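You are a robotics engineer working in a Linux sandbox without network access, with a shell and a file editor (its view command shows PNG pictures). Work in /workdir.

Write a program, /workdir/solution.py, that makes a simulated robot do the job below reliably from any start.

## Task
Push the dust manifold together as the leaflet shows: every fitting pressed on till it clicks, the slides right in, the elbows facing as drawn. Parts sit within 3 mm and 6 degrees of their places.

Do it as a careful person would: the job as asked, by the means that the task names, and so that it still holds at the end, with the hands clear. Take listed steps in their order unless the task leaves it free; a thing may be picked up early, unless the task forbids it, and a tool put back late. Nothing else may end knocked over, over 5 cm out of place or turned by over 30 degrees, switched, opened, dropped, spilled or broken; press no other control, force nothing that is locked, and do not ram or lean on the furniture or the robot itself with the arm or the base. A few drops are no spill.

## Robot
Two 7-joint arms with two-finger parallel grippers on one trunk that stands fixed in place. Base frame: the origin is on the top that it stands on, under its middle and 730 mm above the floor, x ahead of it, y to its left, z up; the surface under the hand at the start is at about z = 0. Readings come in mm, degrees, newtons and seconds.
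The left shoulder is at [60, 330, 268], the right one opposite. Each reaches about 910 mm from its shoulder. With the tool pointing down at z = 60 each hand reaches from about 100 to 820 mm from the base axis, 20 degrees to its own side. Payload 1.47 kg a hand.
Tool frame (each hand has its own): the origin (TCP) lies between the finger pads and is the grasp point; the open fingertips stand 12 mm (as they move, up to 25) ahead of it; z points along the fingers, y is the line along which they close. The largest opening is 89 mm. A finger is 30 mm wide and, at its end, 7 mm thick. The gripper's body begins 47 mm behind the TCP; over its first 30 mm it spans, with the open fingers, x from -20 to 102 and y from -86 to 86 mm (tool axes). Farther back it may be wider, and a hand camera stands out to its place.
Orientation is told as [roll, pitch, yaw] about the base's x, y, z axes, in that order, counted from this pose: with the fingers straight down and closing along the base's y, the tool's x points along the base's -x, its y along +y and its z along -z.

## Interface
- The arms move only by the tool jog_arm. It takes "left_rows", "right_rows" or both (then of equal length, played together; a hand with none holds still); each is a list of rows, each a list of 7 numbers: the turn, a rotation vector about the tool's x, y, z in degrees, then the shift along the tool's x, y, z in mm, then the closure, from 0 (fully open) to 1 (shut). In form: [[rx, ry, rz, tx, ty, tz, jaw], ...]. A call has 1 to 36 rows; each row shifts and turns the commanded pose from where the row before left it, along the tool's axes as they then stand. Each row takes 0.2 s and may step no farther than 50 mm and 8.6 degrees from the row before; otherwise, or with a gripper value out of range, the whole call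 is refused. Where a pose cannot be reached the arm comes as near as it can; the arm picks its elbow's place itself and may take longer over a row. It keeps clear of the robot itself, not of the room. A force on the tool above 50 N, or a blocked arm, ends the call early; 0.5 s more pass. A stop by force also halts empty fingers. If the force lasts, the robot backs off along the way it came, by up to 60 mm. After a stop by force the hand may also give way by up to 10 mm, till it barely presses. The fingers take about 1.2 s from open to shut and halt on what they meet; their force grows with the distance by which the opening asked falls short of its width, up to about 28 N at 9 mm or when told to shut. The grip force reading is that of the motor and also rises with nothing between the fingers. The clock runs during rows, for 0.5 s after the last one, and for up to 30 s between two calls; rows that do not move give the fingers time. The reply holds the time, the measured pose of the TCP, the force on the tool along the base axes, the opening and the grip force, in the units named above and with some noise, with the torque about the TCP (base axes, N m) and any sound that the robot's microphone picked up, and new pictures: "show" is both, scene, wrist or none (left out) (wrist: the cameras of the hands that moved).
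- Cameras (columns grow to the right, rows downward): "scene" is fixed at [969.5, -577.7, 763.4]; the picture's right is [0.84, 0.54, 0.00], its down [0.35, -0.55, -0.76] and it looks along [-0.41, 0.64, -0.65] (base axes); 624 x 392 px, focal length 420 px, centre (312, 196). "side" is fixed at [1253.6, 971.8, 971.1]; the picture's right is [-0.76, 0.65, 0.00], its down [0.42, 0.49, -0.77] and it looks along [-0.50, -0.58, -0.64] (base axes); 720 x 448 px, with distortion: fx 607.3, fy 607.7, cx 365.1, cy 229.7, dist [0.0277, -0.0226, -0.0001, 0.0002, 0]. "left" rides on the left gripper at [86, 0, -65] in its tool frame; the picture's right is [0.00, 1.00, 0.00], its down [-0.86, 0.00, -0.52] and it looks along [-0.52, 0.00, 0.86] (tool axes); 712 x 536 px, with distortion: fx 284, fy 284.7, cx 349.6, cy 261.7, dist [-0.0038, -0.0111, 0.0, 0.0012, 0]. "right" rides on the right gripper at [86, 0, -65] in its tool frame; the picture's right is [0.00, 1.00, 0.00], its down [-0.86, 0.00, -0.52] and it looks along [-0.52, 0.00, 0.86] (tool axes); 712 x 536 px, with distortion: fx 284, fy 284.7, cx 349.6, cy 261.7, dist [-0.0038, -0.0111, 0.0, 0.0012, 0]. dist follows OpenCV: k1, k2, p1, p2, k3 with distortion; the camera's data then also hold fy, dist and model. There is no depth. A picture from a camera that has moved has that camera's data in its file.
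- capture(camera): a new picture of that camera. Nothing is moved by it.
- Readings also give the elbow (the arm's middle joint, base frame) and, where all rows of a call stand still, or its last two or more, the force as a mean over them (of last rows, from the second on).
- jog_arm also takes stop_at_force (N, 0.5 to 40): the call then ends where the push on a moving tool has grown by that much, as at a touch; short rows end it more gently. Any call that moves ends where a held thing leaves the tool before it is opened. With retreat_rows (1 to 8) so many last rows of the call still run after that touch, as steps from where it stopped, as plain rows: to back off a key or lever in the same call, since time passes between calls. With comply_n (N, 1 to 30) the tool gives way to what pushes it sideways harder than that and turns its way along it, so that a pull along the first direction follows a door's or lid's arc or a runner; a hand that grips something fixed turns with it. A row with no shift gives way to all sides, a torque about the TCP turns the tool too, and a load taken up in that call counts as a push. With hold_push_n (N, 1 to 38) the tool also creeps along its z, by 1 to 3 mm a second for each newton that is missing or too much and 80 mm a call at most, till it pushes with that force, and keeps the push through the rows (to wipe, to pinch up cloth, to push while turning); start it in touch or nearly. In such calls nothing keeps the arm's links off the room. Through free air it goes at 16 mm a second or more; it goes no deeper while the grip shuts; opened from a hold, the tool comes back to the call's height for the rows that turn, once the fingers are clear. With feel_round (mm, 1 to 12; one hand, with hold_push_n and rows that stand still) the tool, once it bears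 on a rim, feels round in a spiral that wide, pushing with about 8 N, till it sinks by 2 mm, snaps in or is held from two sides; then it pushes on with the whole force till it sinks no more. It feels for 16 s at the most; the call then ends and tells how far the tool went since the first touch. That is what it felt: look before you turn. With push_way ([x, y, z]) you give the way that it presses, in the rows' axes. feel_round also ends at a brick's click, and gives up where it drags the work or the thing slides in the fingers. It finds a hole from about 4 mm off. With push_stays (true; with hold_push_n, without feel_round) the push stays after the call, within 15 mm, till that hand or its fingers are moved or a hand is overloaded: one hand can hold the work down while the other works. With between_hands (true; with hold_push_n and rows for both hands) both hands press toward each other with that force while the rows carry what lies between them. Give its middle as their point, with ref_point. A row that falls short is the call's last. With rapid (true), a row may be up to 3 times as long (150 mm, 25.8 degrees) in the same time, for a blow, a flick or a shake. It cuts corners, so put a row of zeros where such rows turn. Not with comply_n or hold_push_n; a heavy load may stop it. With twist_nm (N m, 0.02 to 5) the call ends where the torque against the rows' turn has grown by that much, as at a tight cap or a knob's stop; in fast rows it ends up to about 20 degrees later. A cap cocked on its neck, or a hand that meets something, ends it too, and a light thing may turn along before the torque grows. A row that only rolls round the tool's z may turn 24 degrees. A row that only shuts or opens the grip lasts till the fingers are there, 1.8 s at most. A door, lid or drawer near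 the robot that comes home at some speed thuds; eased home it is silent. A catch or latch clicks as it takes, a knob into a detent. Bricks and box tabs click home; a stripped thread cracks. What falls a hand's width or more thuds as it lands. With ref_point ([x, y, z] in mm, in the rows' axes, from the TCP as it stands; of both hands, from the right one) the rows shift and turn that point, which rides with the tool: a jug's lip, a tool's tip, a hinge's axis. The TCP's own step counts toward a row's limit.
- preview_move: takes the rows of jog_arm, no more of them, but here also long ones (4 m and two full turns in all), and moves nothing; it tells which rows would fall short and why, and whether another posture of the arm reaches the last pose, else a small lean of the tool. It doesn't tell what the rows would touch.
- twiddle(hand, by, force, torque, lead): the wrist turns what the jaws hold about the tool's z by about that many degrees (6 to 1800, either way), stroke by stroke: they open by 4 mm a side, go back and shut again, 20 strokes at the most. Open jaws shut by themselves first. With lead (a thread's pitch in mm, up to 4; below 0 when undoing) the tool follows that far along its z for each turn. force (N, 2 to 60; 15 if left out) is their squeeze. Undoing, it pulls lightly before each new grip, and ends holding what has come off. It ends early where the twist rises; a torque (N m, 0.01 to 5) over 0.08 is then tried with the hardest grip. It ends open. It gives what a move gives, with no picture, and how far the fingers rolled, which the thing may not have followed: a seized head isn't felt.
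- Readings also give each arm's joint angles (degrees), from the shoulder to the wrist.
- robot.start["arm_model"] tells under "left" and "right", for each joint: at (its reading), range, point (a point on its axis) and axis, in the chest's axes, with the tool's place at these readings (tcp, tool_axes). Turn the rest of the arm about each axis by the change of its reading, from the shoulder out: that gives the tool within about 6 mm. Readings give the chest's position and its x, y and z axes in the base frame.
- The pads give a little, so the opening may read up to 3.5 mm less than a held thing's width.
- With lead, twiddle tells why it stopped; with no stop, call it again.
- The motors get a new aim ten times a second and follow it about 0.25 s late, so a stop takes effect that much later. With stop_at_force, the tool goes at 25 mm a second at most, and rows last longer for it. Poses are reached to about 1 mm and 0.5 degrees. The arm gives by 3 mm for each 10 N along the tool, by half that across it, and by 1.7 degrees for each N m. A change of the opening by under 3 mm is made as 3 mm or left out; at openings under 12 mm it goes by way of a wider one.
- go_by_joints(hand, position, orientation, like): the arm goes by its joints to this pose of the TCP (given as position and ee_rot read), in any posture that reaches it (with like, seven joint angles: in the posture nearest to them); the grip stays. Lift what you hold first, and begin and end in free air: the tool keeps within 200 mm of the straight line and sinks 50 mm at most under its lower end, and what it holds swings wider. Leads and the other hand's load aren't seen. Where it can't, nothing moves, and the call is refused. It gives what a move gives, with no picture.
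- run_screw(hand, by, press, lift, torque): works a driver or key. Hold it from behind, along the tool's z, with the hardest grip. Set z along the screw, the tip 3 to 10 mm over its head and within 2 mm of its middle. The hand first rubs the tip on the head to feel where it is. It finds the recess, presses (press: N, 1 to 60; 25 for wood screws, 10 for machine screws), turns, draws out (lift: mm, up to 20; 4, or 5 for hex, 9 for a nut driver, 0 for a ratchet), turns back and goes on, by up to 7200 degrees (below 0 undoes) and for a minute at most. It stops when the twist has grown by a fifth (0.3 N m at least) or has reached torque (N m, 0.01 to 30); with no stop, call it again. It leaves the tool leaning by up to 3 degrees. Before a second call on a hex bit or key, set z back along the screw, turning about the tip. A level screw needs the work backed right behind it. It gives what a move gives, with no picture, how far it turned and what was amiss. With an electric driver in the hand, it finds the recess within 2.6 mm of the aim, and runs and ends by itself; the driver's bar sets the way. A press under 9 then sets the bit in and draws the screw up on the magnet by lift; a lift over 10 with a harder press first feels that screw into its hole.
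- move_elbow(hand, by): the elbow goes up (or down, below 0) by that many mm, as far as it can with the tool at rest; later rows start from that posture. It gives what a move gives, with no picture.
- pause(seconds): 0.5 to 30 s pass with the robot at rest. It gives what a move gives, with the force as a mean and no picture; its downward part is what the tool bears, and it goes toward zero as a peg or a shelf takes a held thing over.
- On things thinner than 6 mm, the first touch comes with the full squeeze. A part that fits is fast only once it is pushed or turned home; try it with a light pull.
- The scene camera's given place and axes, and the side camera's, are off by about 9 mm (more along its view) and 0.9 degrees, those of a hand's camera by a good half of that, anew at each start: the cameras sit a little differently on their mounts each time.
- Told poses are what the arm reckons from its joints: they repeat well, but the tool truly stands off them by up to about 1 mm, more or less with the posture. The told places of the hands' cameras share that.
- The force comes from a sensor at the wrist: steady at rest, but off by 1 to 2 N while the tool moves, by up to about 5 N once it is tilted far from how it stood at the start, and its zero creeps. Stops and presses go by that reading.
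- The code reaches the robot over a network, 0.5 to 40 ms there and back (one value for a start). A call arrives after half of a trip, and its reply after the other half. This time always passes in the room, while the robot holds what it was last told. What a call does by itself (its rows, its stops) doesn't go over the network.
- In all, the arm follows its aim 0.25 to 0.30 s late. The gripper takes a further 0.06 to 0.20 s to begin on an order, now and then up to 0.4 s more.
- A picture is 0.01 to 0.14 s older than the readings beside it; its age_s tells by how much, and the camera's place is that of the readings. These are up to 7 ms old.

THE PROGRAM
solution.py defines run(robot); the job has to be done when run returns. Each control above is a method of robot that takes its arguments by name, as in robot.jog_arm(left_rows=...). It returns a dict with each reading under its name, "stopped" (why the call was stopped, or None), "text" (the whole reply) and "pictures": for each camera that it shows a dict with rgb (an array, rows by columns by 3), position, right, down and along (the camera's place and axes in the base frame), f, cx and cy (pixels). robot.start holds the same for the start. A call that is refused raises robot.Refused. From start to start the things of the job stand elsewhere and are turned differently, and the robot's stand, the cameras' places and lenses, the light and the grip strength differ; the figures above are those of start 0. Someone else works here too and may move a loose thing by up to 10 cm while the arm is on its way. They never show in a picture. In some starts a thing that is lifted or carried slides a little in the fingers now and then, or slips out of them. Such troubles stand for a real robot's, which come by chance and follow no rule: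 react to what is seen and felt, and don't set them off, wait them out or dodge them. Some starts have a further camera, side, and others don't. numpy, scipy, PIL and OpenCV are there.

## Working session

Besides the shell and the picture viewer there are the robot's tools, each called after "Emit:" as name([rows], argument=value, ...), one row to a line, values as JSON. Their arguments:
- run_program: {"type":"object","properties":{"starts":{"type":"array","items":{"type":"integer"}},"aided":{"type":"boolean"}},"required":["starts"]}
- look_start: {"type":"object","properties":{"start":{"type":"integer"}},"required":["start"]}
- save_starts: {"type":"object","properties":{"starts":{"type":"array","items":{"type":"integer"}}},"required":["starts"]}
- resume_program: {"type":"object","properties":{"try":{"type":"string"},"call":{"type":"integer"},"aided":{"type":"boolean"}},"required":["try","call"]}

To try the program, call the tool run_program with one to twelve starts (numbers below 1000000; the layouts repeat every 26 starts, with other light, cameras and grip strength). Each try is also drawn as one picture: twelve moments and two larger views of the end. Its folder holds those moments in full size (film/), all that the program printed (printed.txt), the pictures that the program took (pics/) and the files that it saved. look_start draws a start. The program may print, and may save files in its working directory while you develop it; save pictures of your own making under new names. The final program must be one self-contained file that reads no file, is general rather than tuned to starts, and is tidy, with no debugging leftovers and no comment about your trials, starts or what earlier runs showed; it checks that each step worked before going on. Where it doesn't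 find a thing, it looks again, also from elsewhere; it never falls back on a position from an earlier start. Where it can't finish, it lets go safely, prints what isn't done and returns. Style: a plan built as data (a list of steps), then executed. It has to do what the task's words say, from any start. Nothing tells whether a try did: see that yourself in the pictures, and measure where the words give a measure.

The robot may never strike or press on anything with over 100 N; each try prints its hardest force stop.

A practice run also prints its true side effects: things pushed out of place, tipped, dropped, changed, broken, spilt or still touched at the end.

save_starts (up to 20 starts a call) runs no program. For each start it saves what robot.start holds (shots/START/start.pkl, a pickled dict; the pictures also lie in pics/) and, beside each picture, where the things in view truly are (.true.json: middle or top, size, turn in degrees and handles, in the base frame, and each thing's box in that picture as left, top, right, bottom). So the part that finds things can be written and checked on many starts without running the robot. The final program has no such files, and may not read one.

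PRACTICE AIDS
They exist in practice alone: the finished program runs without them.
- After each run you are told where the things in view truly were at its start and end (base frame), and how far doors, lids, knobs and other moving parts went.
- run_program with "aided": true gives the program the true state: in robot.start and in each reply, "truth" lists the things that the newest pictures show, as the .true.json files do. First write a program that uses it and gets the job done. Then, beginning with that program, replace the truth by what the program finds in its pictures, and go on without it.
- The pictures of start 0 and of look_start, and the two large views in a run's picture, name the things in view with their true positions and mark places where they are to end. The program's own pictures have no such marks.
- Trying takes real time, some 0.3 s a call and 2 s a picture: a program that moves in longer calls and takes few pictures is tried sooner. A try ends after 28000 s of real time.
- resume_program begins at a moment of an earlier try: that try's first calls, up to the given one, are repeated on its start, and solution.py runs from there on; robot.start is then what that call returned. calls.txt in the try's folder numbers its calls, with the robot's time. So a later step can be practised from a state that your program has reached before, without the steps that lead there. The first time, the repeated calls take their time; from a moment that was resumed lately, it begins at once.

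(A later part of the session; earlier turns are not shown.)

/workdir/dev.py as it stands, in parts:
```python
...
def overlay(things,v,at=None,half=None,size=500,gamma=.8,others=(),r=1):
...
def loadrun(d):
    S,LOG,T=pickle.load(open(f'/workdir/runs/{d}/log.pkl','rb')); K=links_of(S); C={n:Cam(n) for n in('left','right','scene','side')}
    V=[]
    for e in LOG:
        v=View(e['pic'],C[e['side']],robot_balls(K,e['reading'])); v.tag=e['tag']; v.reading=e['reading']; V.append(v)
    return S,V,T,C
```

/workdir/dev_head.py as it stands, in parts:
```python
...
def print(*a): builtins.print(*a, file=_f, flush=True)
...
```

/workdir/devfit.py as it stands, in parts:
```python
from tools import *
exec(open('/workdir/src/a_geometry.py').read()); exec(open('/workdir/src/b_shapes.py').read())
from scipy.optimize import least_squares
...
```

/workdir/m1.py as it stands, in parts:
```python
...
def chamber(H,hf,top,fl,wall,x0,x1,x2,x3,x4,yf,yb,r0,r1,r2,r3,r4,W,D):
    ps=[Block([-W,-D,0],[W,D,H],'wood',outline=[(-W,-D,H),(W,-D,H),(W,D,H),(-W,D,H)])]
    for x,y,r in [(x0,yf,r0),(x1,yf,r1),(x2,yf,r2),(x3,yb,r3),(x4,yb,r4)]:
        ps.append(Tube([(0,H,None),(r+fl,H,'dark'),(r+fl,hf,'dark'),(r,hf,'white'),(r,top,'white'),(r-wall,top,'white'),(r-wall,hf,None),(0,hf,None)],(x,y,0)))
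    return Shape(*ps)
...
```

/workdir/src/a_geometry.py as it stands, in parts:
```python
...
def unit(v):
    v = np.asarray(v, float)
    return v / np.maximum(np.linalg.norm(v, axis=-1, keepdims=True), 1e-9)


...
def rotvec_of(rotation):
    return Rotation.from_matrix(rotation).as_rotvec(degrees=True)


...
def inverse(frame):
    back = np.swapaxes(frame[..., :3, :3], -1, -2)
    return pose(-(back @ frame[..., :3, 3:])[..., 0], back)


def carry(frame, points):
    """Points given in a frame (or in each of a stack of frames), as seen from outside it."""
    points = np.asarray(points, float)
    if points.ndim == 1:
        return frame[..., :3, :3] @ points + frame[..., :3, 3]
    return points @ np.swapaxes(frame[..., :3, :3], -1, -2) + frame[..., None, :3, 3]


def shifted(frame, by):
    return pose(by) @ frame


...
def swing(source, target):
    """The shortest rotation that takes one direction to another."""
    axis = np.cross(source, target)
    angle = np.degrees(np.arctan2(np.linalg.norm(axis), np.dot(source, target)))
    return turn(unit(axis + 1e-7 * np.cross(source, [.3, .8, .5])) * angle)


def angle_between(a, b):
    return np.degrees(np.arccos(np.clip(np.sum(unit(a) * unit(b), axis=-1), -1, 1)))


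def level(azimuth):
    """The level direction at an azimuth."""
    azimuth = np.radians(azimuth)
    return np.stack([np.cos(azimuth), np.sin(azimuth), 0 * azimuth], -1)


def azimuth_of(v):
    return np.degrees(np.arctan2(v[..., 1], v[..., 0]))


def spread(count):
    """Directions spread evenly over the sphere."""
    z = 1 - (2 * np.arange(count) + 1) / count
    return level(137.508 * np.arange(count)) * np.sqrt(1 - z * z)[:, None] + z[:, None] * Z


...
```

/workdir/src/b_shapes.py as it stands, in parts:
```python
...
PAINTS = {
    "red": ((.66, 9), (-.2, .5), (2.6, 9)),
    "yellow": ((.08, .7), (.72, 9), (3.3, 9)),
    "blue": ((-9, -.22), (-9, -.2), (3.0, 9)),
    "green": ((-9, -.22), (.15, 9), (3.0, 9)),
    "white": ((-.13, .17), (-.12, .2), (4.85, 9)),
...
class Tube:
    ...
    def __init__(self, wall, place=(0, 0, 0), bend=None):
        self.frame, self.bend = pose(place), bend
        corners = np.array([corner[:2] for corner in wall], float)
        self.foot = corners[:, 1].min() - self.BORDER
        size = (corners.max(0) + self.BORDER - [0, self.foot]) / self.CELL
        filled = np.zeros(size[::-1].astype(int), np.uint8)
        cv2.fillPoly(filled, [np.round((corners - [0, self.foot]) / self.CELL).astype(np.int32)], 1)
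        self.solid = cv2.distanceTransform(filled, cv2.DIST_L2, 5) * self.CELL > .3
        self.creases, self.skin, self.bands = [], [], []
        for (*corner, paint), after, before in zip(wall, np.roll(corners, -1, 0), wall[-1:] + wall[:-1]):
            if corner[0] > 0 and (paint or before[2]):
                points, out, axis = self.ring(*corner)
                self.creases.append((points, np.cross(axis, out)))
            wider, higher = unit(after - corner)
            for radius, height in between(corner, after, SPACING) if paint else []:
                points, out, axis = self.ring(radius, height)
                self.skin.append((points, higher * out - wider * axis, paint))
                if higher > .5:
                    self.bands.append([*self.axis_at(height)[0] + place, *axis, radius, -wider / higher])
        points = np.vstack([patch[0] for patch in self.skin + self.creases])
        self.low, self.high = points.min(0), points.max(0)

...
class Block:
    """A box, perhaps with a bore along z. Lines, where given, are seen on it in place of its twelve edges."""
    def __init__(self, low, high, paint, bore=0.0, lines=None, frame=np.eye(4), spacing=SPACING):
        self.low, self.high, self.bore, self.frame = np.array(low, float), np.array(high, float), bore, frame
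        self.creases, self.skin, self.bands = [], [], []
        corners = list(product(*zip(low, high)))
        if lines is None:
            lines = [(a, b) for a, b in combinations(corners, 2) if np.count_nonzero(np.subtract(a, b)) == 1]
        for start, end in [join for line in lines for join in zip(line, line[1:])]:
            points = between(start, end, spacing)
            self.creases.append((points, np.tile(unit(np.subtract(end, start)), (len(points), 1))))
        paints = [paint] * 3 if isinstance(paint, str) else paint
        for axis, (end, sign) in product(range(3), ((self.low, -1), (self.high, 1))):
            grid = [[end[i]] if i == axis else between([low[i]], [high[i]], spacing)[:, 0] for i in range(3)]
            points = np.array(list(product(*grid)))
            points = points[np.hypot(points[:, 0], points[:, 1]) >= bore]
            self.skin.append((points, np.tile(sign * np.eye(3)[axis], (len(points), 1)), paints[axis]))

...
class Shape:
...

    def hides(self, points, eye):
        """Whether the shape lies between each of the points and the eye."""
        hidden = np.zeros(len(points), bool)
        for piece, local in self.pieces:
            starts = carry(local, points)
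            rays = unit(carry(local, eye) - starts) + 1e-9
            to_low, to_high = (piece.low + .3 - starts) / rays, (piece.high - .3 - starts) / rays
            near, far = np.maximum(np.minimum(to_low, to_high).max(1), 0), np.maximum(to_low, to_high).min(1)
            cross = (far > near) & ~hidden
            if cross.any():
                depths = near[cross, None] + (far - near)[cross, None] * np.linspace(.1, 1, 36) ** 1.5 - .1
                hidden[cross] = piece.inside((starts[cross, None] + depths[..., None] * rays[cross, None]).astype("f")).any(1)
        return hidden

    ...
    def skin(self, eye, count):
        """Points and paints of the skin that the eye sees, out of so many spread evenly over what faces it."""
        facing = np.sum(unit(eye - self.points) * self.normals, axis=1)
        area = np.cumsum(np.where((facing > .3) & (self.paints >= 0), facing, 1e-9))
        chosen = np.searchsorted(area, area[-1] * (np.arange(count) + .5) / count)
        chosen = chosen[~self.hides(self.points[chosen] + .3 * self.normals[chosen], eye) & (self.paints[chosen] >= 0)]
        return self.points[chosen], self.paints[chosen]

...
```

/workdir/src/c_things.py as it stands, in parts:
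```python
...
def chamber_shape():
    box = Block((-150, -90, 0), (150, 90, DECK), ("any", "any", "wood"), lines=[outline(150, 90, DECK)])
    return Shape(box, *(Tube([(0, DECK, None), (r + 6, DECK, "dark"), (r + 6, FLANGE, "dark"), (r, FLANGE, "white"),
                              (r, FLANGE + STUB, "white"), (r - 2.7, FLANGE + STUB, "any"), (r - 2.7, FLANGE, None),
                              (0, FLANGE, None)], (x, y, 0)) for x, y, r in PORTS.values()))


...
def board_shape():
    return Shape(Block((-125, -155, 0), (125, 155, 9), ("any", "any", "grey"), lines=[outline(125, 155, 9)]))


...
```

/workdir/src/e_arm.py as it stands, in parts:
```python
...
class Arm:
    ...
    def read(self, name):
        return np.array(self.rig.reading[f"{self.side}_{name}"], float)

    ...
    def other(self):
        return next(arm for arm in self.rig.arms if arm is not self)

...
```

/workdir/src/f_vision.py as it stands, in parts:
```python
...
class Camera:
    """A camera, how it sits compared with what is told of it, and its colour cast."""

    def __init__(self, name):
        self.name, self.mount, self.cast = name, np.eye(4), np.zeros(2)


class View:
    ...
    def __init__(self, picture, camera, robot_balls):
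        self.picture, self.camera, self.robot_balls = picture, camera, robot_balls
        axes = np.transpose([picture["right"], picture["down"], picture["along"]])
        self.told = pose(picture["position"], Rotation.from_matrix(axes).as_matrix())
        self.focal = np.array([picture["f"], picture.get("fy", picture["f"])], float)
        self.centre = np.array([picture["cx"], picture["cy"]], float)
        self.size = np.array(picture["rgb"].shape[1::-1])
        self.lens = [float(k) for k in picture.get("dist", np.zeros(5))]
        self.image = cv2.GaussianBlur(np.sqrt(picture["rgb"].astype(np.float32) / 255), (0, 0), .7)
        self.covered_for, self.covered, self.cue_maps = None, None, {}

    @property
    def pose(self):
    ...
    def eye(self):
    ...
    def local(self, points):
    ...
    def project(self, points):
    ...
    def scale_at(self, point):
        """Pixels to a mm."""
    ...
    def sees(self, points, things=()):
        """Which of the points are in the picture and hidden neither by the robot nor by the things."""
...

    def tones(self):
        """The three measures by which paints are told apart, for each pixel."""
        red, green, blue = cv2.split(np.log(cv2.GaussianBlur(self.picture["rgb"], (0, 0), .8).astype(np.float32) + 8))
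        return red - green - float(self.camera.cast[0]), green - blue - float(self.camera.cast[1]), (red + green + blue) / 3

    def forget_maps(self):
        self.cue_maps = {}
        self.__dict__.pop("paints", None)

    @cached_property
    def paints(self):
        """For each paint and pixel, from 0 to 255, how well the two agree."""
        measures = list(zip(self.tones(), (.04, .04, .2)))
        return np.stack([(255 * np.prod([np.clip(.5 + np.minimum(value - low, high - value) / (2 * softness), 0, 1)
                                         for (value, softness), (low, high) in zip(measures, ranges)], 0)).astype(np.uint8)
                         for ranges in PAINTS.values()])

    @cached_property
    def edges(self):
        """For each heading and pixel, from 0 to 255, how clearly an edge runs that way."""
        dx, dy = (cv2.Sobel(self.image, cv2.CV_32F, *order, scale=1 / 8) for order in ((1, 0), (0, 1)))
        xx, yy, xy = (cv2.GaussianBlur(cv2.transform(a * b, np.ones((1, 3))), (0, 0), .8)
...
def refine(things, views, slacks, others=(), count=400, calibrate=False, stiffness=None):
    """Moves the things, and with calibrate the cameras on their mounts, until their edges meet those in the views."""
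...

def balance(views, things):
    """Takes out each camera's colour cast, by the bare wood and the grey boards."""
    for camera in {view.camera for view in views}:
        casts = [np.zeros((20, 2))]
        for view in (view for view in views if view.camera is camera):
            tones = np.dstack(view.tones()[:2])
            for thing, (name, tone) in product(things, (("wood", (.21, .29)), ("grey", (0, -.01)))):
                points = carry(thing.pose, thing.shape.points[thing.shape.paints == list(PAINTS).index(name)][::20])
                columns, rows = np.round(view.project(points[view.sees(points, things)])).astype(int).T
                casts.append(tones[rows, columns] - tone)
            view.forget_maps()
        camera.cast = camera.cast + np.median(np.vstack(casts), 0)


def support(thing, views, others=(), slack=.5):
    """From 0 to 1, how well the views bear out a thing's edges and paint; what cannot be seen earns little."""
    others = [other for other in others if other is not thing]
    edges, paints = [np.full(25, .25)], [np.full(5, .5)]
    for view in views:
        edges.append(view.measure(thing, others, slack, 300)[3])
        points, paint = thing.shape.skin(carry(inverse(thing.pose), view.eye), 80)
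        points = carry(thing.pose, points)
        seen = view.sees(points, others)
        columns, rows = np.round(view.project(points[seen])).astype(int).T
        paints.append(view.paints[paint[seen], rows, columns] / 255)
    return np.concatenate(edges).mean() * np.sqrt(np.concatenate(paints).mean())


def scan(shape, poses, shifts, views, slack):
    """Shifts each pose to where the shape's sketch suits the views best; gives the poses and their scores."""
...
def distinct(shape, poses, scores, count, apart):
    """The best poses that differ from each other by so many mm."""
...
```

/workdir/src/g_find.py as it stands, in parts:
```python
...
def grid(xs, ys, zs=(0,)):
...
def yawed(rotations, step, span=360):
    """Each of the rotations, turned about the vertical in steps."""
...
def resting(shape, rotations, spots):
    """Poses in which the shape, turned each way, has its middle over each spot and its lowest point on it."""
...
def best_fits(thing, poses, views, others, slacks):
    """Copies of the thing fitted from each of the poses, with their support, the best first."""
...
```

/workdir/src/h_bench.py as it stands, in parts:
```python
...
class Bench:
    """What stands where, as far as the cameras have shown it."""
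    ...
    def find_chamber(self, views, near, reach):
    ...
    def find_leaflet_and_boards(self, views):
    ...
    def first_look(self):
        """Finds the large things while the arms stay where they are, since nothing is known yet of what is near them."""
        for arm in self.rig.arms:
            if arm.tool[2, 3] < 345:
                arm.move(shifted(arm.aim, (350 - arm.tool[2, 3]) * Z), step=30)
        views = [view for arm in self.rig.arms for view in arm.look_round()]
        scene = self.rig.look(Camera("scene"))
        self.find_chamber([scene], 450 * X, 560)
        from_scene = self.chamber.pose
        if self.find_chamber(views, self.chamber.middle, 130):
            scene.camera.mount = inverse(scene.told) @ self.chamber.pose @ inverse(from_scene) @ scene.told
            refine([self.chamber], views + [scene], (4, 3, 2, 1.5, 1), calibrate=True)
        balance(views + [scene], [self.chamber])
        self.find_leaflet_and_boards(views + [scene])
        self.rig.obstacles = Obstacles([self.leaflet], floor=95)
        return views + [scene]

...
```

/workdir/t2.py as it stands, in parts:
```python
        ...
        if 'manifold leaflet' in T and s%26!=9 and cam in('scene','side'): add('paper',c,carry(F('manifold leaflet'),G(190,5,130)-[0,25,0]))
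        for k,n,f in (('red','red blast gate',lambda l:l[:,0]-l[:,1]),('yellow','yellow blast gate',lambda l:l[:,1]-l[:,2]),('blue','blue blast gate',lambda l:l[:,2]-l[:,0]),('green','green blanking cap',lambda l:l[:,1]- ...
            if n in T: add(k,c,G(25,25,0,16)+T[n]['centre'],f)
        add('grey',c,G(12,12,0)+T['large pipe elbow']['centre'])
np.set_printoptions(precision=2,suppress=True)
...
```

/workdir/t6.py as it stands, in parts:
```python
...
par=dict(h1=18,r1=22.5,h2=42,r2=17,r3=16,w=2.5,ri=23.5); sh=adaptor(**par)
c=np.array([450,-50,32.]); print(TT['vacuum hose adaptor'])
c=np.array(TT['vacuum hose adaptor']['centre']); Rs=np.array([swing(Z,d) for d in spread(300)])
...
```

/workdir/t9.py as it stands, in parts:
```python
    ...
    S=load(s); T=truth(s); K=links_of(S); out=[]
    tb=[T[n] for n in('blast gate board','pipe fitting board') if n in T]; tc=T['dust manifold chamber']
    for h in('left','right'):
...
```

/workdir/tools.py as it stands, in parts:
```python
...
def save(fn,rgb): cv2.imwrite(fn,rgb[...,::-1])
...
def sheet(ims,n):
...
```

```bash
cd /workdir && export OMP_NUM_THREADS=1 OPENBLAS_NUM_THREADS=1; grep -h -v '^   ' runs/013_start*/log.txt | cut -c1-250; cat >> dev.py <<'E'
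class FakeRig: pass
def bench_of(d):
    S,V,T,C=loadrun(d); b=Bench(FakeRig()); R=[v for v in V if v.tag=='round']; scene=R[-1]
    b.find_chamber([scene],450*X,560); f=b.chamber.pose
    if b.find_chamber(R[:-1],b.chamber.middle,130):
        scene.camera.mount=inverse(scene.told)@b.chamber.pose@inverse(f)@scene.told
        refine([b.chamber],R,(4,3,2,1.5,1),calibrate=True)
    balance(R,[b.chamber]); b.find_leaflet_and_boards(R)
    return b,S,V,T,C
E
cat > t10.py <<'E'
from dev import *
import sys
ims=[]
for s in (113,121,127,128)[int(sys.argv[1])::2]:
    b,S,V,T,C=bench_of(f'013_start{s}'); V=[v for v in V if v.camera.name!='scene']; t=time.time()
    refine([b.chamber]+b.boards,V,(3,2,1.2,.8),[b.chamber,b.leaflet],calibrate=True); balance(V,[b.chamber]+b.boards)
    print(s,len(V),[(c.mount[:3,3].round(1),c.cast) for c in (C['left'],C['right'])],time.time()-t); t=time.time()
    xs,ys,zs=np.arange(-100,950,5),np.arange(-600,700,5),[10,18,26,34,44,56]
    P=np.stack(np.meshgrid(xs,ys,zs,indexing='ij'),-1).reshape(-1,3).astype(float)
    E=np.zeros((len(PAINTS),len(P)),'f'); W=np.zeros(len(P),'f')+1.5
    for v in V:
        seen=v.sees(P); u=np.round(v.project(P[seen])).astype(int); w=(350/np.linalg.norm(P[seen]-v.eye,axis=1))**3; w=np.minimum(w,1.5)
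        E[:,seen]+=v.paints[:,u[:,1],u[:,0]]*w/255; W[seen]+=w
    E=(E/W).reshape(-1,len(xs),len(ys),len(zs)).max(-1); print(time.time()-t)
    a=np.dstack([E[0]+E[1],E[1]+E[3],E[2]]); d=np.dstack([E[6]+E[4],E[4],E[4]+E[6]])
    for im in(a,d):
        im=cv2.resize(np.clip(im*255,0,255).astype(np.uint8),None,fx=2.2,fy=2.2,interpolation=0)
        for n,x in T.items():
            if 'elbow' in n or 'adaptor' in n: cv2.circle(im,(int((x['centre'][1]+600)/5*2.2),int((x['centre'][0]+100)/5*2.2)),1,(0,255,0),-1)
        ims.append(im)
save(f'v/s{sys.argv[1]}.png',sheet(ims,4))
E
python3 t10.py 0 & python3 t10.py 1; wait; python3 -c "
import cv2,numpy as np
cv2.imwrite('v/a.png',np.vstack([cv2.imread(f'v/s{i}.png') for i in (0,1)]))"
```

```text
[('chamber', array([407.9,  53.2,  38.5])), ('leaflet', array([209.6, 208.5,  99.8])), ('board', array([698. , 240.3,   4.5])), ('board', array([ 223.8, -191.3,    4.5]))] 34.038737535476685
14 views 76.51655721664429
[('chamber', array([420.2, -21.3,  38.5])), ('leaflet', array([173.6,  -1.4, 132.4])), ('board', array([458.4, 291.2,   4.5])), ('board', array([ 465.5, -341.9,    4.5]))] 31.766623973846436
14 views 70.69931554794312
[('chamber', array([435.5,  -1.8,  38.5])), ('leaflet', array([209. , 212. , 132.4])), ('board', array([646.6, 233. ,   4.5])), ('board', array([ 229.4, -193.7,    4.5]))] 33.98391270637512
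14 views 78.8843400478363
[('chamber', array([417.8, -48. ,  38.5])), ('leaflet', array([ 266.7, -304.1,  132.4])), ('board', array([187.4, 164. ,   4.5])), ('board', array([ 625.1, -260.7,    4.5]))] 34.738155126571655
14 views 78.50364923477173
113 20 [(array([ 1. , -0.2,  1.8]), array([-0.01, -0.02])), (array([0.8, 1.9, 2.7]), array([-0.01, -0.01]))] 0.5847439765930176
0.9363038539886475
127 20 [(array([ -1.1,   3.3, -10.1]), array([-0.01,  0.01])), (array([-2.1,  0.2, -1.5]), array([-0.03,  0.  ]))] 0.6080224514007568
0.9064888954162598
121 20 [(array([ 2. ,  1.3, -2.3]), array([0.04, 0.03])), (array([ 4.2,  1.4, -0.9]), array([0.03, 0.04]))] 0.6193678379058838
0.943519115447998
128 20 [(array([0.4, 1.6, 8.1]), array([ 0.01, -0.  ])), (array([ 6. ,  4.7, -0. ]), array([-0.  , -0.04]))] 0.6147315502166748
0.9147305488586426
```

View /workdir/v/a.png

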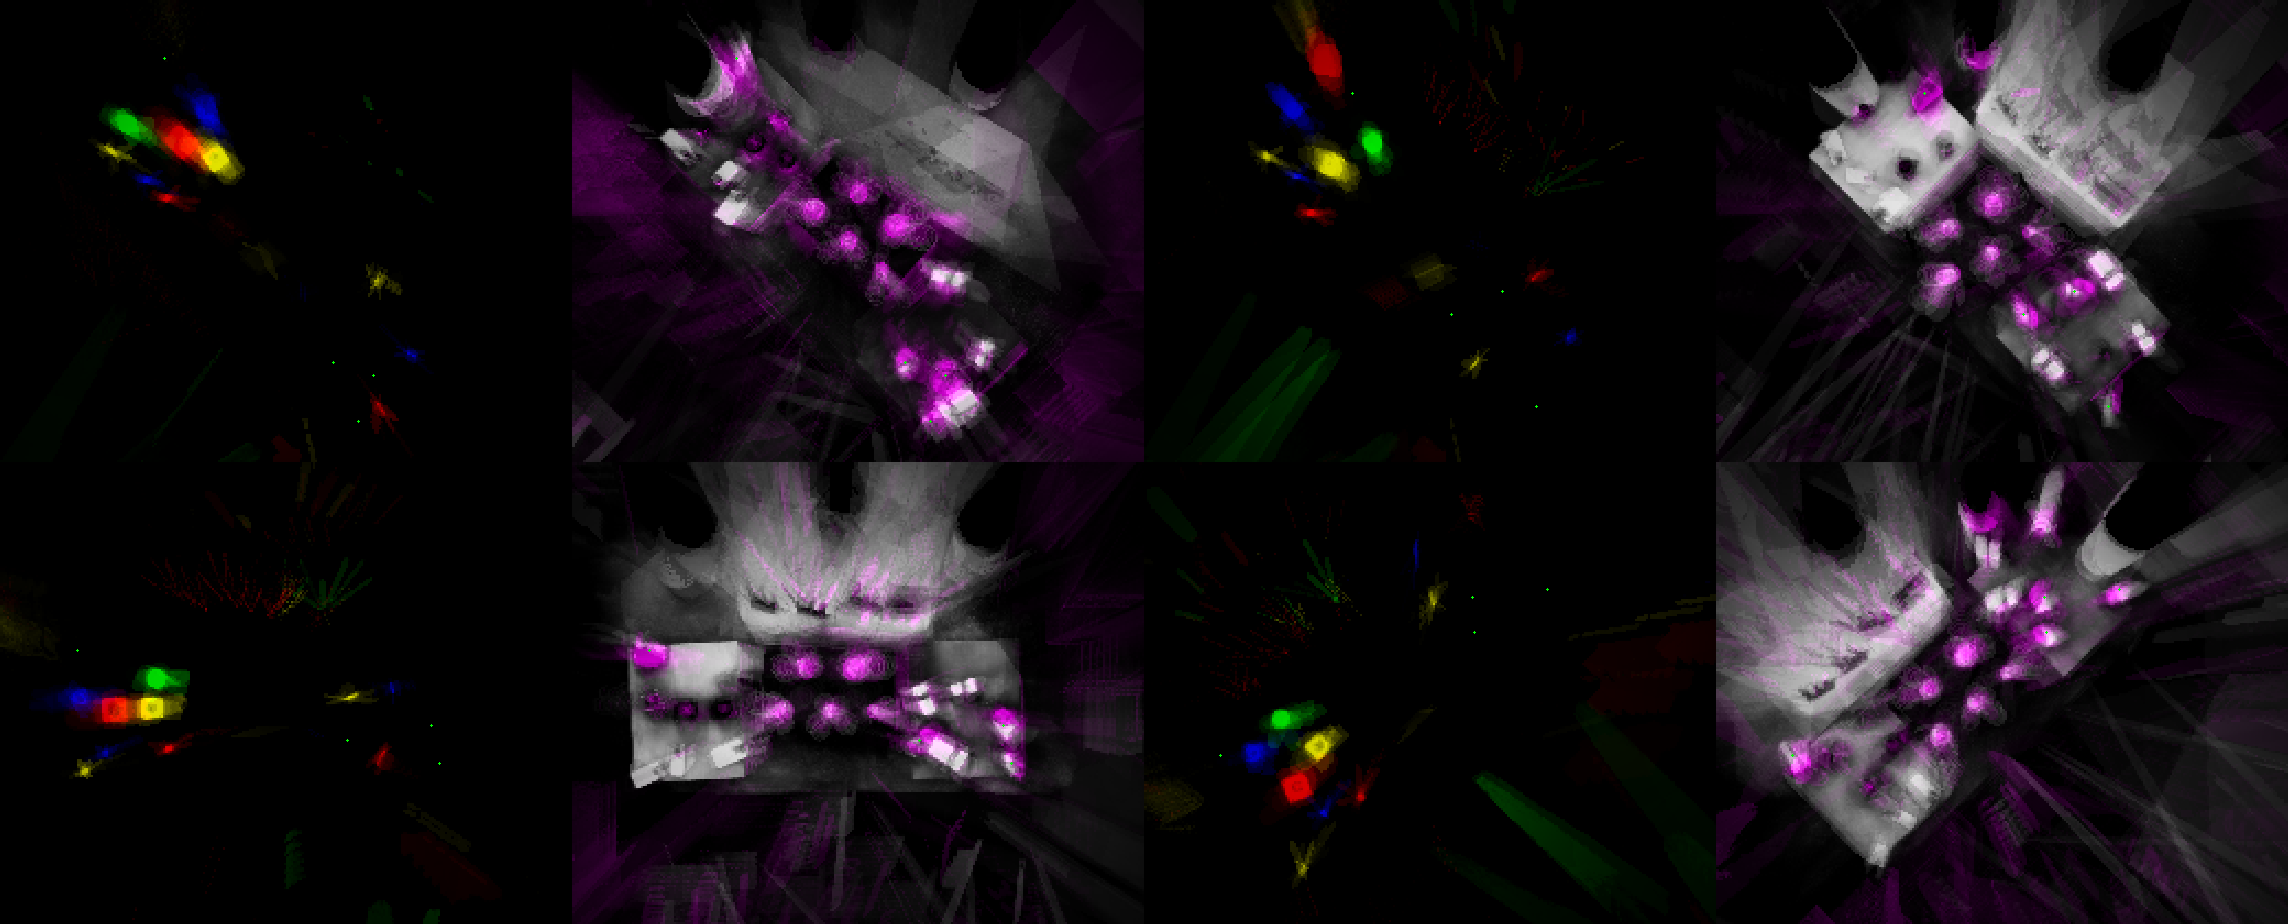

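```bash
cd /workdir && export OMP_NUM_THREADS=1 OPENBLAS_NUM_THREADS=1; python3 -c "
from dev import *
ims=[]
for s in (127,128):
    S,V,T,C=loadrun(f'013_start{s}')
    ims+=[cv2.resize(v.picture['rgb'][:380],(480,256),interpolation=cv2.INTER_AREA) for v in [V[i] for i in (7,8,9,10,14,15,16,17)]]
save('v/a.png',sheet(ims,4))"
```

```text
(no output)
```

View /workdir/v/a.png

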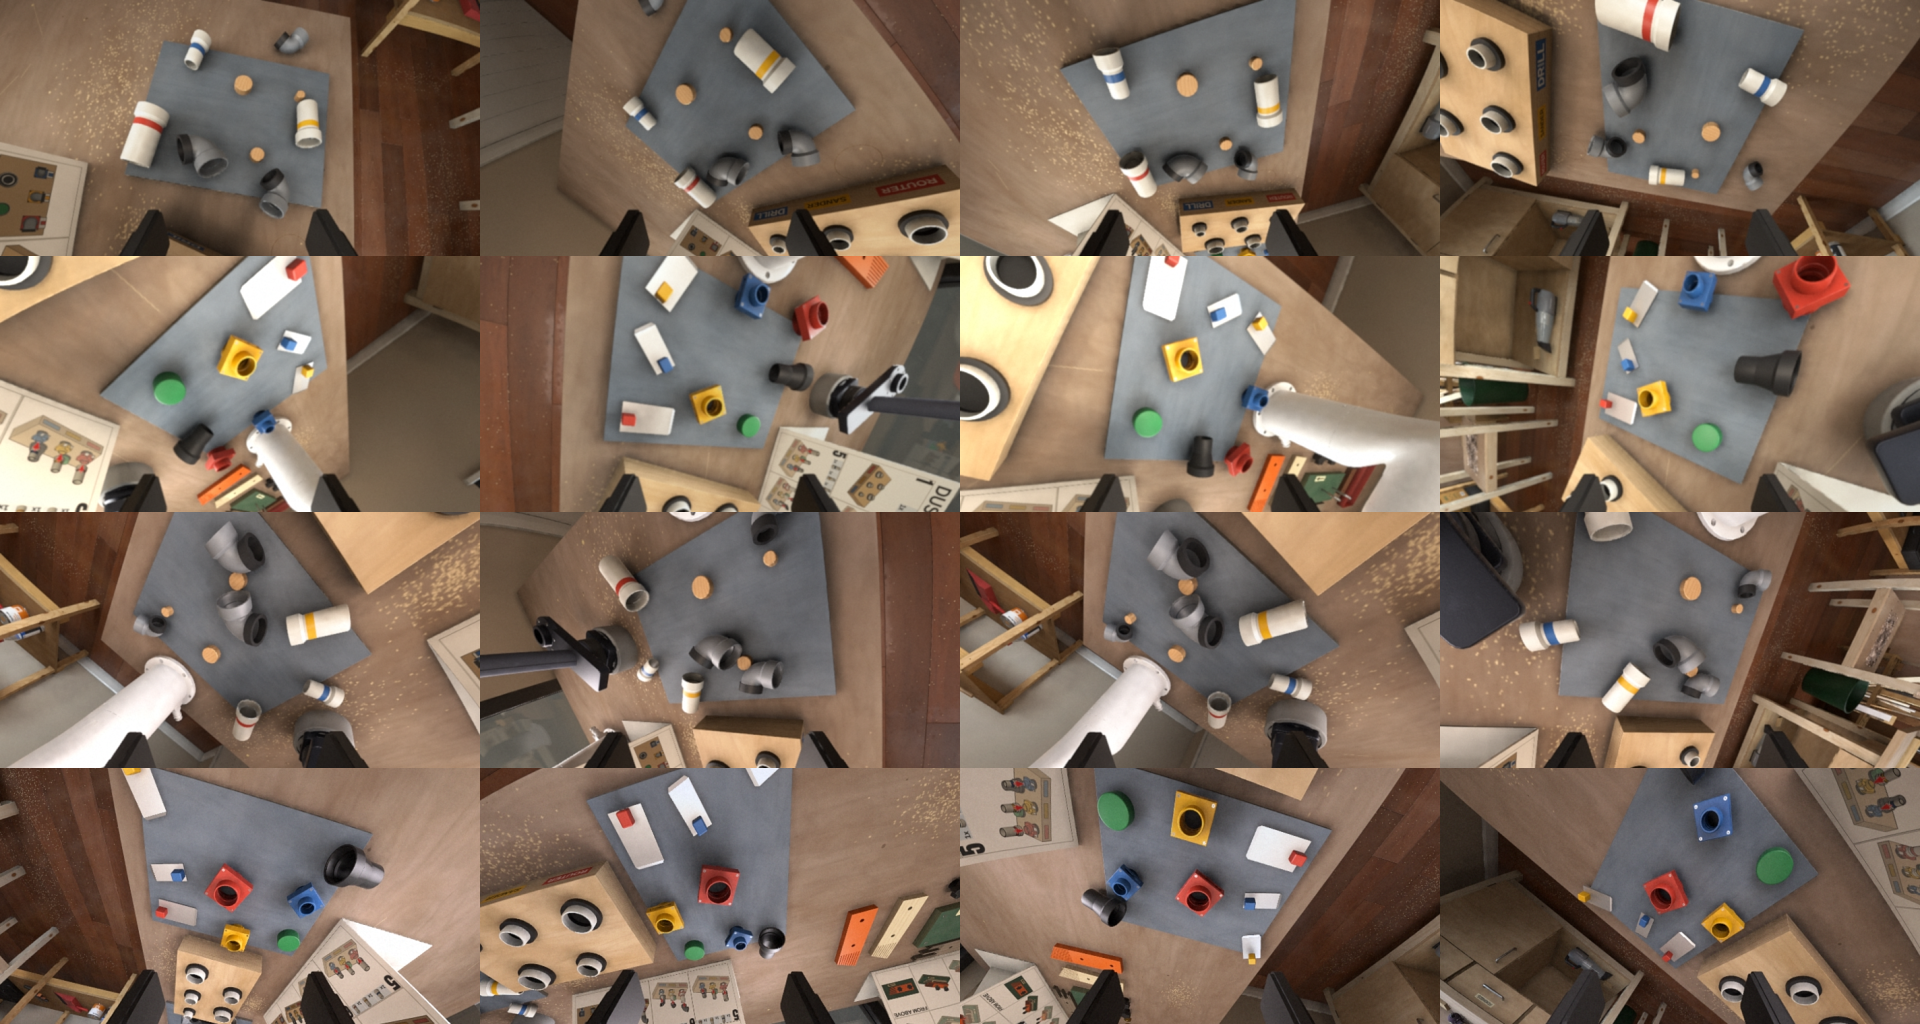

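```bash
cd /workdir && python3 - <<'E'
p='src/f_vision.py'; s=open(p).read()
s=s.replace('''    """A camera, how it sits compared with what is told of it, and its colour cast."""

    def __init__(self, name):
        self.name, self.mount, self.cast = name, np.eye(4), np.zeros(2)
''','''    """A camera, how it sits compared with what is told of it, and its latest cast of colour and brightness."""

    def __init__(self, name):
        self.name, self.mount, self.cast = name, np.eye(4), np.zeros(3)
''')
s=s.replace('''        self.covered_for, self.covered, self.cue_maps = None, None, {}
''','''        self.cast, self.covered_for, self.covered, self.cue_maps = camera.cast, None, None, {}
''')
a=s.index('    def tones(self):'); b=s.index('        return np.stack([(255 * np.prod(')
s=s[:a]+'''    def tones(self):
        """The three measures by which paints are told apart, for each pixel."""
        red, green, blue = cv2.split(np.log(cv2.GaussianBlur(self.picture["rgb"], (0, 0), .8).astype(np.float32) + 8))
        return np.dstack([red - green, green - blue, (red + green + blue) / 3])

    def balance(self, things):
        """Takes out the picture's cast of colour and brightness, by the bare wood and the grey boards in it."""
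        tones, casts = self.tones(), [np.tile(self.camera.cast, (20, 1))]
        for thing, (name, tone) in product(things, (("wood", (.21, .29, 5.15)), ("grey", (0, -.01, 4.7)))):
            points = carry(thing.pose, thing.shape.points[thing.shape.paints == list(PAINTS).index(name)][::20])
            columns, rows = np.round(self.project(points[self.sees(points, things)])).astype(int).T
            casts.append(tones[rows, columns] - tone)
        self.cast = self.camera.cast = np.median(np.vstack(casts), 0)
        self.cue_maps = {}
        self.__dict__.pop("paints", None)

    @cached_property
    def paints(self):
        """For each paint and pixel, from 0 to 255, how well the two agree."""
        measures = list(zip(cv2.split(self.tones() - self.cast.astype(np.float32)), (.04, .04, .2)))
'''+s[b:]
a=s.index('def balance(views'); b=s.index('def support(')
s=s[:a]+s[b:]
open(p,'w').write(s)
p='src/h_bench.py'; s=open(p).read()
s=s.replace("        balance(views + [scene], [self.chamber])\n","        for view in views + [scene]:\n            view.balance([self.chamber])\n")
open(p,'w').write(s)
s=open('dev.py').read().replace("balance(R,[b.chamber]);","[v.balance([b.chamber]) for v in R];"); open('dev.py','w').write(s)
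p='src/b_shapes.py'; s=open(p).read()
s=s.replace('''        points = np.vstack([patch[0] for patch in self.skin + self.creases])''','''        points = np.vstack([patch[0] for patch in self.skin + self.creases])''')
s=s.replace('''        self.skin.append((points, np.tile(sign * np.eye(3)[axis], (len(points), 1)), paints[axis]))''','''        self.skin.append((points, np.tile(sign * np.eye(3)[axis], (len(points), 1)), paints[axis]))''')
s=s.replace('''    def hides(self, points, eye):''','''    def painted(self, paint):
        return self.points[self.paints == list(PAINTS).index(paint)]

    def hides(self, points, eye):''')
open(p,'w').write(s)
p='src/f_vision.py'; s=open(p).read()
s=s.replace("thing.shape.points[thing.shape.paints == list(PAINTS).index(name)][::20]","thing.shape.painted(name)[::20]")
open(p,'w').write(s)
p='src/c_things.py'; s=open(p).read()
s=s.replace('''    box = Block((-150''','''    box = Block((-150''')
s=s.replace('''Block((-125, -155, 0), (125, 155, 9), ("any", "any", "grey"),''','''Block((-125, -155, 0), (125, 155, 9), ("any", "any", "grey"),''')
open(p,'w').write(s)
E
cat >> src/g_find.py <<'E'


def stances(part):
    """Orientations spread over all that look different."""
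    if part.is_round:
        return np.stack([swing(Z, axis) for axis in np.vstack([Z, -Z, level(np.arange(0, 360, 10)), spread(260)])])
    tilts = np.stack([swing(up, Z) for up in np.vstack([np.eye(3), -np.eye(3), spread(120)])])
    return yawed(tilts[azimuth_of(tilts[:, 2]) % 360 < 360 / part.sides], 15)


def views_of(point, views, others, count):
    """The views that show a point best, from directions that differ."""
    views = [view for view in views if view.sees(point[None], others)[0]]
    rays = unit([view.eye - point for view in views]).reshape(-1, 3)
    merits, chosen = np.array([min(view.scale_at(point), 1.6) * view.local(point)[2] / np.linalg.norm(view.eye - point)
                               for view in views]), []
    for _ in range(min(count, len(views))):
        chosen.append(merits.argmax())
        merits *= np.minimum(angle_between(rays, rays[chosen[-1]]) / 40, 1)
    return [views[i] for i in dict.fromkeys(chosen)]


def votes(points, views, others=()):
    """For each paint and point, from 0 to 1, how far the views agree that the point has that paint."""
    sums, weights = np.zeros((len(PAINTS), len(points)), np.float32), np.full(len(points), .7)
    for view in views:
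        seen = view.sees(points, others)
        columns, rows = np.round(view.project(points[seen])).astype(int).T
        weight = np.minimum((350 / np.linalg.norm(points[seen] - view.eye, axis=1)) ** 3, 1.5)
        sums[:, seen] += view.paints[:, rows, columns] * weight / 255
        weights[seen] += weight
    return sums / weights


def peaks(points, values, apart, count):
    """The points with the highest values that lie so far from each other."""
    values, chosen = values.copy(), []
    while len(chosen) < count and values.max(initial=0) > .15:
        chosen.append(points[values.argmax()])
        values[np.linalg.norm(points[:, :2] - chosen[-1][:2], axis=1) < apart] = 0
    return chosen


def fit_at(part, seed, floor, views, others):
    """The best fit, with its support, of a part whose own colour shows at the seed."""
    views = views_of(seed, views, others, 6)
    if not views:
        return 0.0, part
    rotations = stances(part)
    poses = resting(part.shape, rotations, (seed * (X + Y) + floor * Z)[None])
    poses = shifted(poses, (seed - carry(poses, part.shape.painted(part.colour).mean(0))) * (X + Y))
    steps = np.arange(-15, 16, 5)
    poses, scores = scan(part.shape, poses, grid(steps, steps, (0, 9)), views[:4], 3.5)
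    chosen = distinct(part.shape, poses, scores, 40, 4)
    poses, scores = scan(part.shape, poses[chosen], grid(*[(-3, -1.5, 0, 1.5, 3)] * 3), views, 2.5)
    return best_fits(part, poses[distinct(part.shape, poses, scores, 6, 6)], views, others, (3, 2.5, 2, 1.4, 1, .7))[0]
E
cat > t11.py <<'E'
from dev import *
import sys
def tname(p):
    return {'cap':'green blanking cap','adaptor':'vacuum hose adaptor','gate':p.colour+' blast gate','slide':p.colour+' gate slide','riser':p.name+' pipe','elbow':p.name.replace('elbow','pipe elbow')}[p.kind]
ims=[]
for s in (113,121,127,128)[int(sys.argv[1])::2]:
    b,S,V,T,C=bench_of(f'013_start{s}'); V=[v for v in V if v.camera.name!='scene']; t=time.time()
    refine([b.chamber]+b.boards,V,(3,2,1.2,.8),[b.chamber,b.leaflet],calibrate=True); [v.balance([b.chamber]+b.boards) for v in V]
    for p in b.parts.values():
        t=time.time(); tr=T[tname(p)]; seed=np.array(tr['centre'])+[4,-4,0]
        if p.kind in('slide','elbow'):
            P=grid(*[np.arange(-30,31,3)]*2,np.arange(-10,20,5))+seed; seed=peaks(P,votes(P,V)[list(PAINTS).index(p.colour)],30,1)[0]
        sc,f=fit_at(p,seed,0,V,[b.chamber,b.leaflet]); p.pose=f.pose
        print(s,p.name,'%.2f'%sc,(f.middle-tr['centre']).round(1),round(angle_between(f.pose[:3,2],Z)),tr['tilt'],'%.1fs'%(time.time()-t),flush=True)
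E
export OMP_NUM_THREADS=1 OPENBLAS_NUM_THREADS=1; python3 t11.py 0 > o0 & python3 t11.py 1 > o1; wait; paste o0 o1 | column -t -s$'\t'
```

```text
bash: column: command not found
```

```bash
cd /workdir && paste -d'|' o0 o1
```

```text
113 cap 0.59 [-0.3  0.9  0.2] 2 0 0.5s|121 cap 0.59 [-0.   0.1 -0.5] 2 0 0.5s
113 adaptor 0.35 [-0.3 -0.4  1.2] 99 100 0.4s|121 adaptor 0.43 [ 0.  -0.4  0.1] 100 100 0.4s
113 red gate 0.33 [ 0.2  0.  -1.5] 176 0 0.5s|121 red gate 0.54 [ 0.7 -0.2 -0.7] 2 0 0.4s
113 red slide 0.65 [-0.   1.   0.8] 1 0 0.8s|121 red slide 0.67 [ 0.6  0.5 -0.1] 1 0 0.8s
113 large riser 0.49 [-1.4 -1.   1.1] 94 93 0.5s|121 large riser 0.56 [-0.2  1.3  0.4] 93 93 0.5s
113 large elbow 0.50 [-1.  -0.6  1.2] 131 131 0.6s|121 large elbow 0.54 [-0.4  0.9  0.4] 122 123 0.6s
113 yellow gate 0.36 [-0.4  0.9  0.2] 179 0 0.5s|121 yellow gate 0.59 [ 0.  -0.1 -0.3] 1 0 0.4s
113 yellow slide 0.51 [-0.1  0.8  0.9] 1 0 0.5s|121 yellow slide 0.56 [ 0.8 -0.6 -0.3] 2 0 0.6s
113 medium riser 0.39 [-0.5 -0.9  0.1] 94 95 0.5s|121 medium riser 0.55 [-0.4  0.9  0.3] 94 94 0.4s
113 medium elbow 0.46 [-0.1  0.6  0.5] 107 107 0.6s|121 medium elbow 0.52 [-0.2  0.1 -0. ] 134 134 0.6s
113 blue gate 0.29 [-0.4  0.5  0.5] 179 0 0.4s|121 blue gate 0.38 [ 0.5 -0.7 -1. ] 2 0 0.4s
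113 blue slide 0.53 [0.1 0.2 0.5] 1 0 0.5s|121 blue slide 0.59 [ 0.8 -0.3 -0.1] 1 0 0.5s
113 small riser 0.46 [-1.1 -0.2  0.2] 95 95 0.3s|121 small riser 0.51 [0.  1.2 0.2] 94 95 0.4s
113 small elbow 0.43 [-0.8  0.2  1.3] 106 107 0.6s|121 small elbow 0.49 [-0.5  0.9  0.2] 104 105 0.6s
127 cap 0.46 [-0.2 -0.3  0.5] 3 0 0.5s|128 cap 0.39 [  1.1  -1.  -15.4] 1 0 0.6s
127 adaptor 0.39 [ 1.6 -1.1  0.8] 98 100 0.4s|128 adaptor 0.19 [ -2.8   3.9 -11.1] 100 107 0.5s
127 red gate 0.33 [ 1.9 -0.5  0.1] 16 15 0.4s|128 red gate 0.26 [  0.1  -2.8 -10.1] 180 0 0.4s
127 red slide 0.56 [ -0.4   1.  -13.3] 177 0 0.8s|128 red slide 0.39 [  2.4  -0.9 -14.6] 0 0 0.8s
127 large riser 0.44 [-1.   0.2  0.3] 92 93 0.5s|128 large riser 0.17 [ -6.8  -2.9 -10.9] 97 94 0.5s
127 large elbow 0.44 [-0.4  0.3 -0.1] 107 108 0.7s|128 large elbow 0.33 [ 1.  -0.6 -1.6] 101 108 0.7s
127 yellow gate 0.29 [-2.1 -0.1 -2. ] 15 0 0.4s|128 yellow gate 0.33 [  3.1  -1.8 -13.9] 177 0 0.4s
127 yellow slide 0.44 [1.8 0.3 0.6] 1 0 0.5s|128 yellow slide 0.39 [  4.8  -2.  -15.8] 4 0 0.5s
127 medium riser 0.54 [-0.5  0.4  0. ] 94 94 0.4s|128 medium riser 0.52 [ 0.4 -0.2  1. ] 94 94 0.4s
127 medium elbow 0.45 [-0.4 -0.7 -0.8] 107 108 0.6s|128 medium elbow 0.48 [ 0.2 -0.1  0.4] 103 103 0.6s
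127 blue gate 0.21 [-3.6 -0.1 -4.8] 173 0 0.4s|128 blue gate 0.23 [  0.8   1.2 -14.6] 173 0 0.4s
127 blue slide 0.44 [0.5 0.2 1.1] 1 0 0.5s|128 blue slide 0.38 [  3.7  -1.5 -15. ] 1 0 0.5s
127 small riser 0.48 [-1.3  0.4 -0.1] 95 95 0.4s|128 small riser 0.30 [ 0.6 -0.5  1.1] 81 81 0.4s
127 small elbow 0.41 [-0.2  0.7 -0.4] 105 107 0.6s|128 small elbow 0.45 [-0.1  0.2  0.4] 106 105 0.6s
```

```bash
cd /workdir && export OMP_NUM_THREADS=1 OPENBLAS_NUM_THREADS=1; python3 -c "
from dev import *
b,S,V,T,C=bench_of('013_start128'); V=[v for v in V if v.camera.name!='scene']
print(C['right'].mount[:3,3],rotvec_of(C['right'].mount[:3,:3]))
refine([b.chamber]+b.boards,V,(3,2,1.2,.8),[b.chamber,b.leaflet],calibrate=True)
print(C['right'].mount[:3,3],rotvec_of(C['right'].mount[:3,:3]),[x.middle for x in b.boards])
R=[v for v in V if v.camera.name=='right']
print([round(support(b.chamber,[v]),2) for v in R])
save('v/a.png',sheet([overlay([b.chamber]+b.boards,v,size=640,r=0)[:330] for v in R[1:]],3))
refine([b.chamber]+b.boards,V,(8,6,5,4,3,3,2,2,1.2,.8),[b.chamber,b.leaflet],calibrate=True)
print(C['right'].mount[:3,3],rotvec_of(C['right'].mount[:3,:3]),[x.middle for x in b.boards])
print([round(support(b.chamber,[v]),2) for v in R])
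"
```

```text
[ 4.79  4.3  -0.67] [ 0.27 -0.47 -0.63]
[ 6.02  4.73 -0.04] [ 0.15 -0.65 -0.35] [array([187.64, 165.64,   4.5 ]), array([ 623.47, -261.88,    4.5 ])]
[np.float64(0.21), np.float64(0.22), np.float64(0.21), np.float64(0.15), np.float64(0.15), np.float64(0.15), np.float64(0.14), np.float64(0.13), np.float64(0.15), np.float64(0.14)]
[ 2.78 12.98 -9.61] [-0.3  -0.31 -0.61] [array([187.44, 165.75,   4.5 ]), array([ 622.31, -259.41,    4.5 ])]
[np.float64(0.7), np.float64(0.73), np.float64(0.69), np.float64(0.56), np.float64(0.62), np.float64(0.28), np.float64(0.59), np.float64(0.62), np.float64(0.53), np.float64(0.63)]
```

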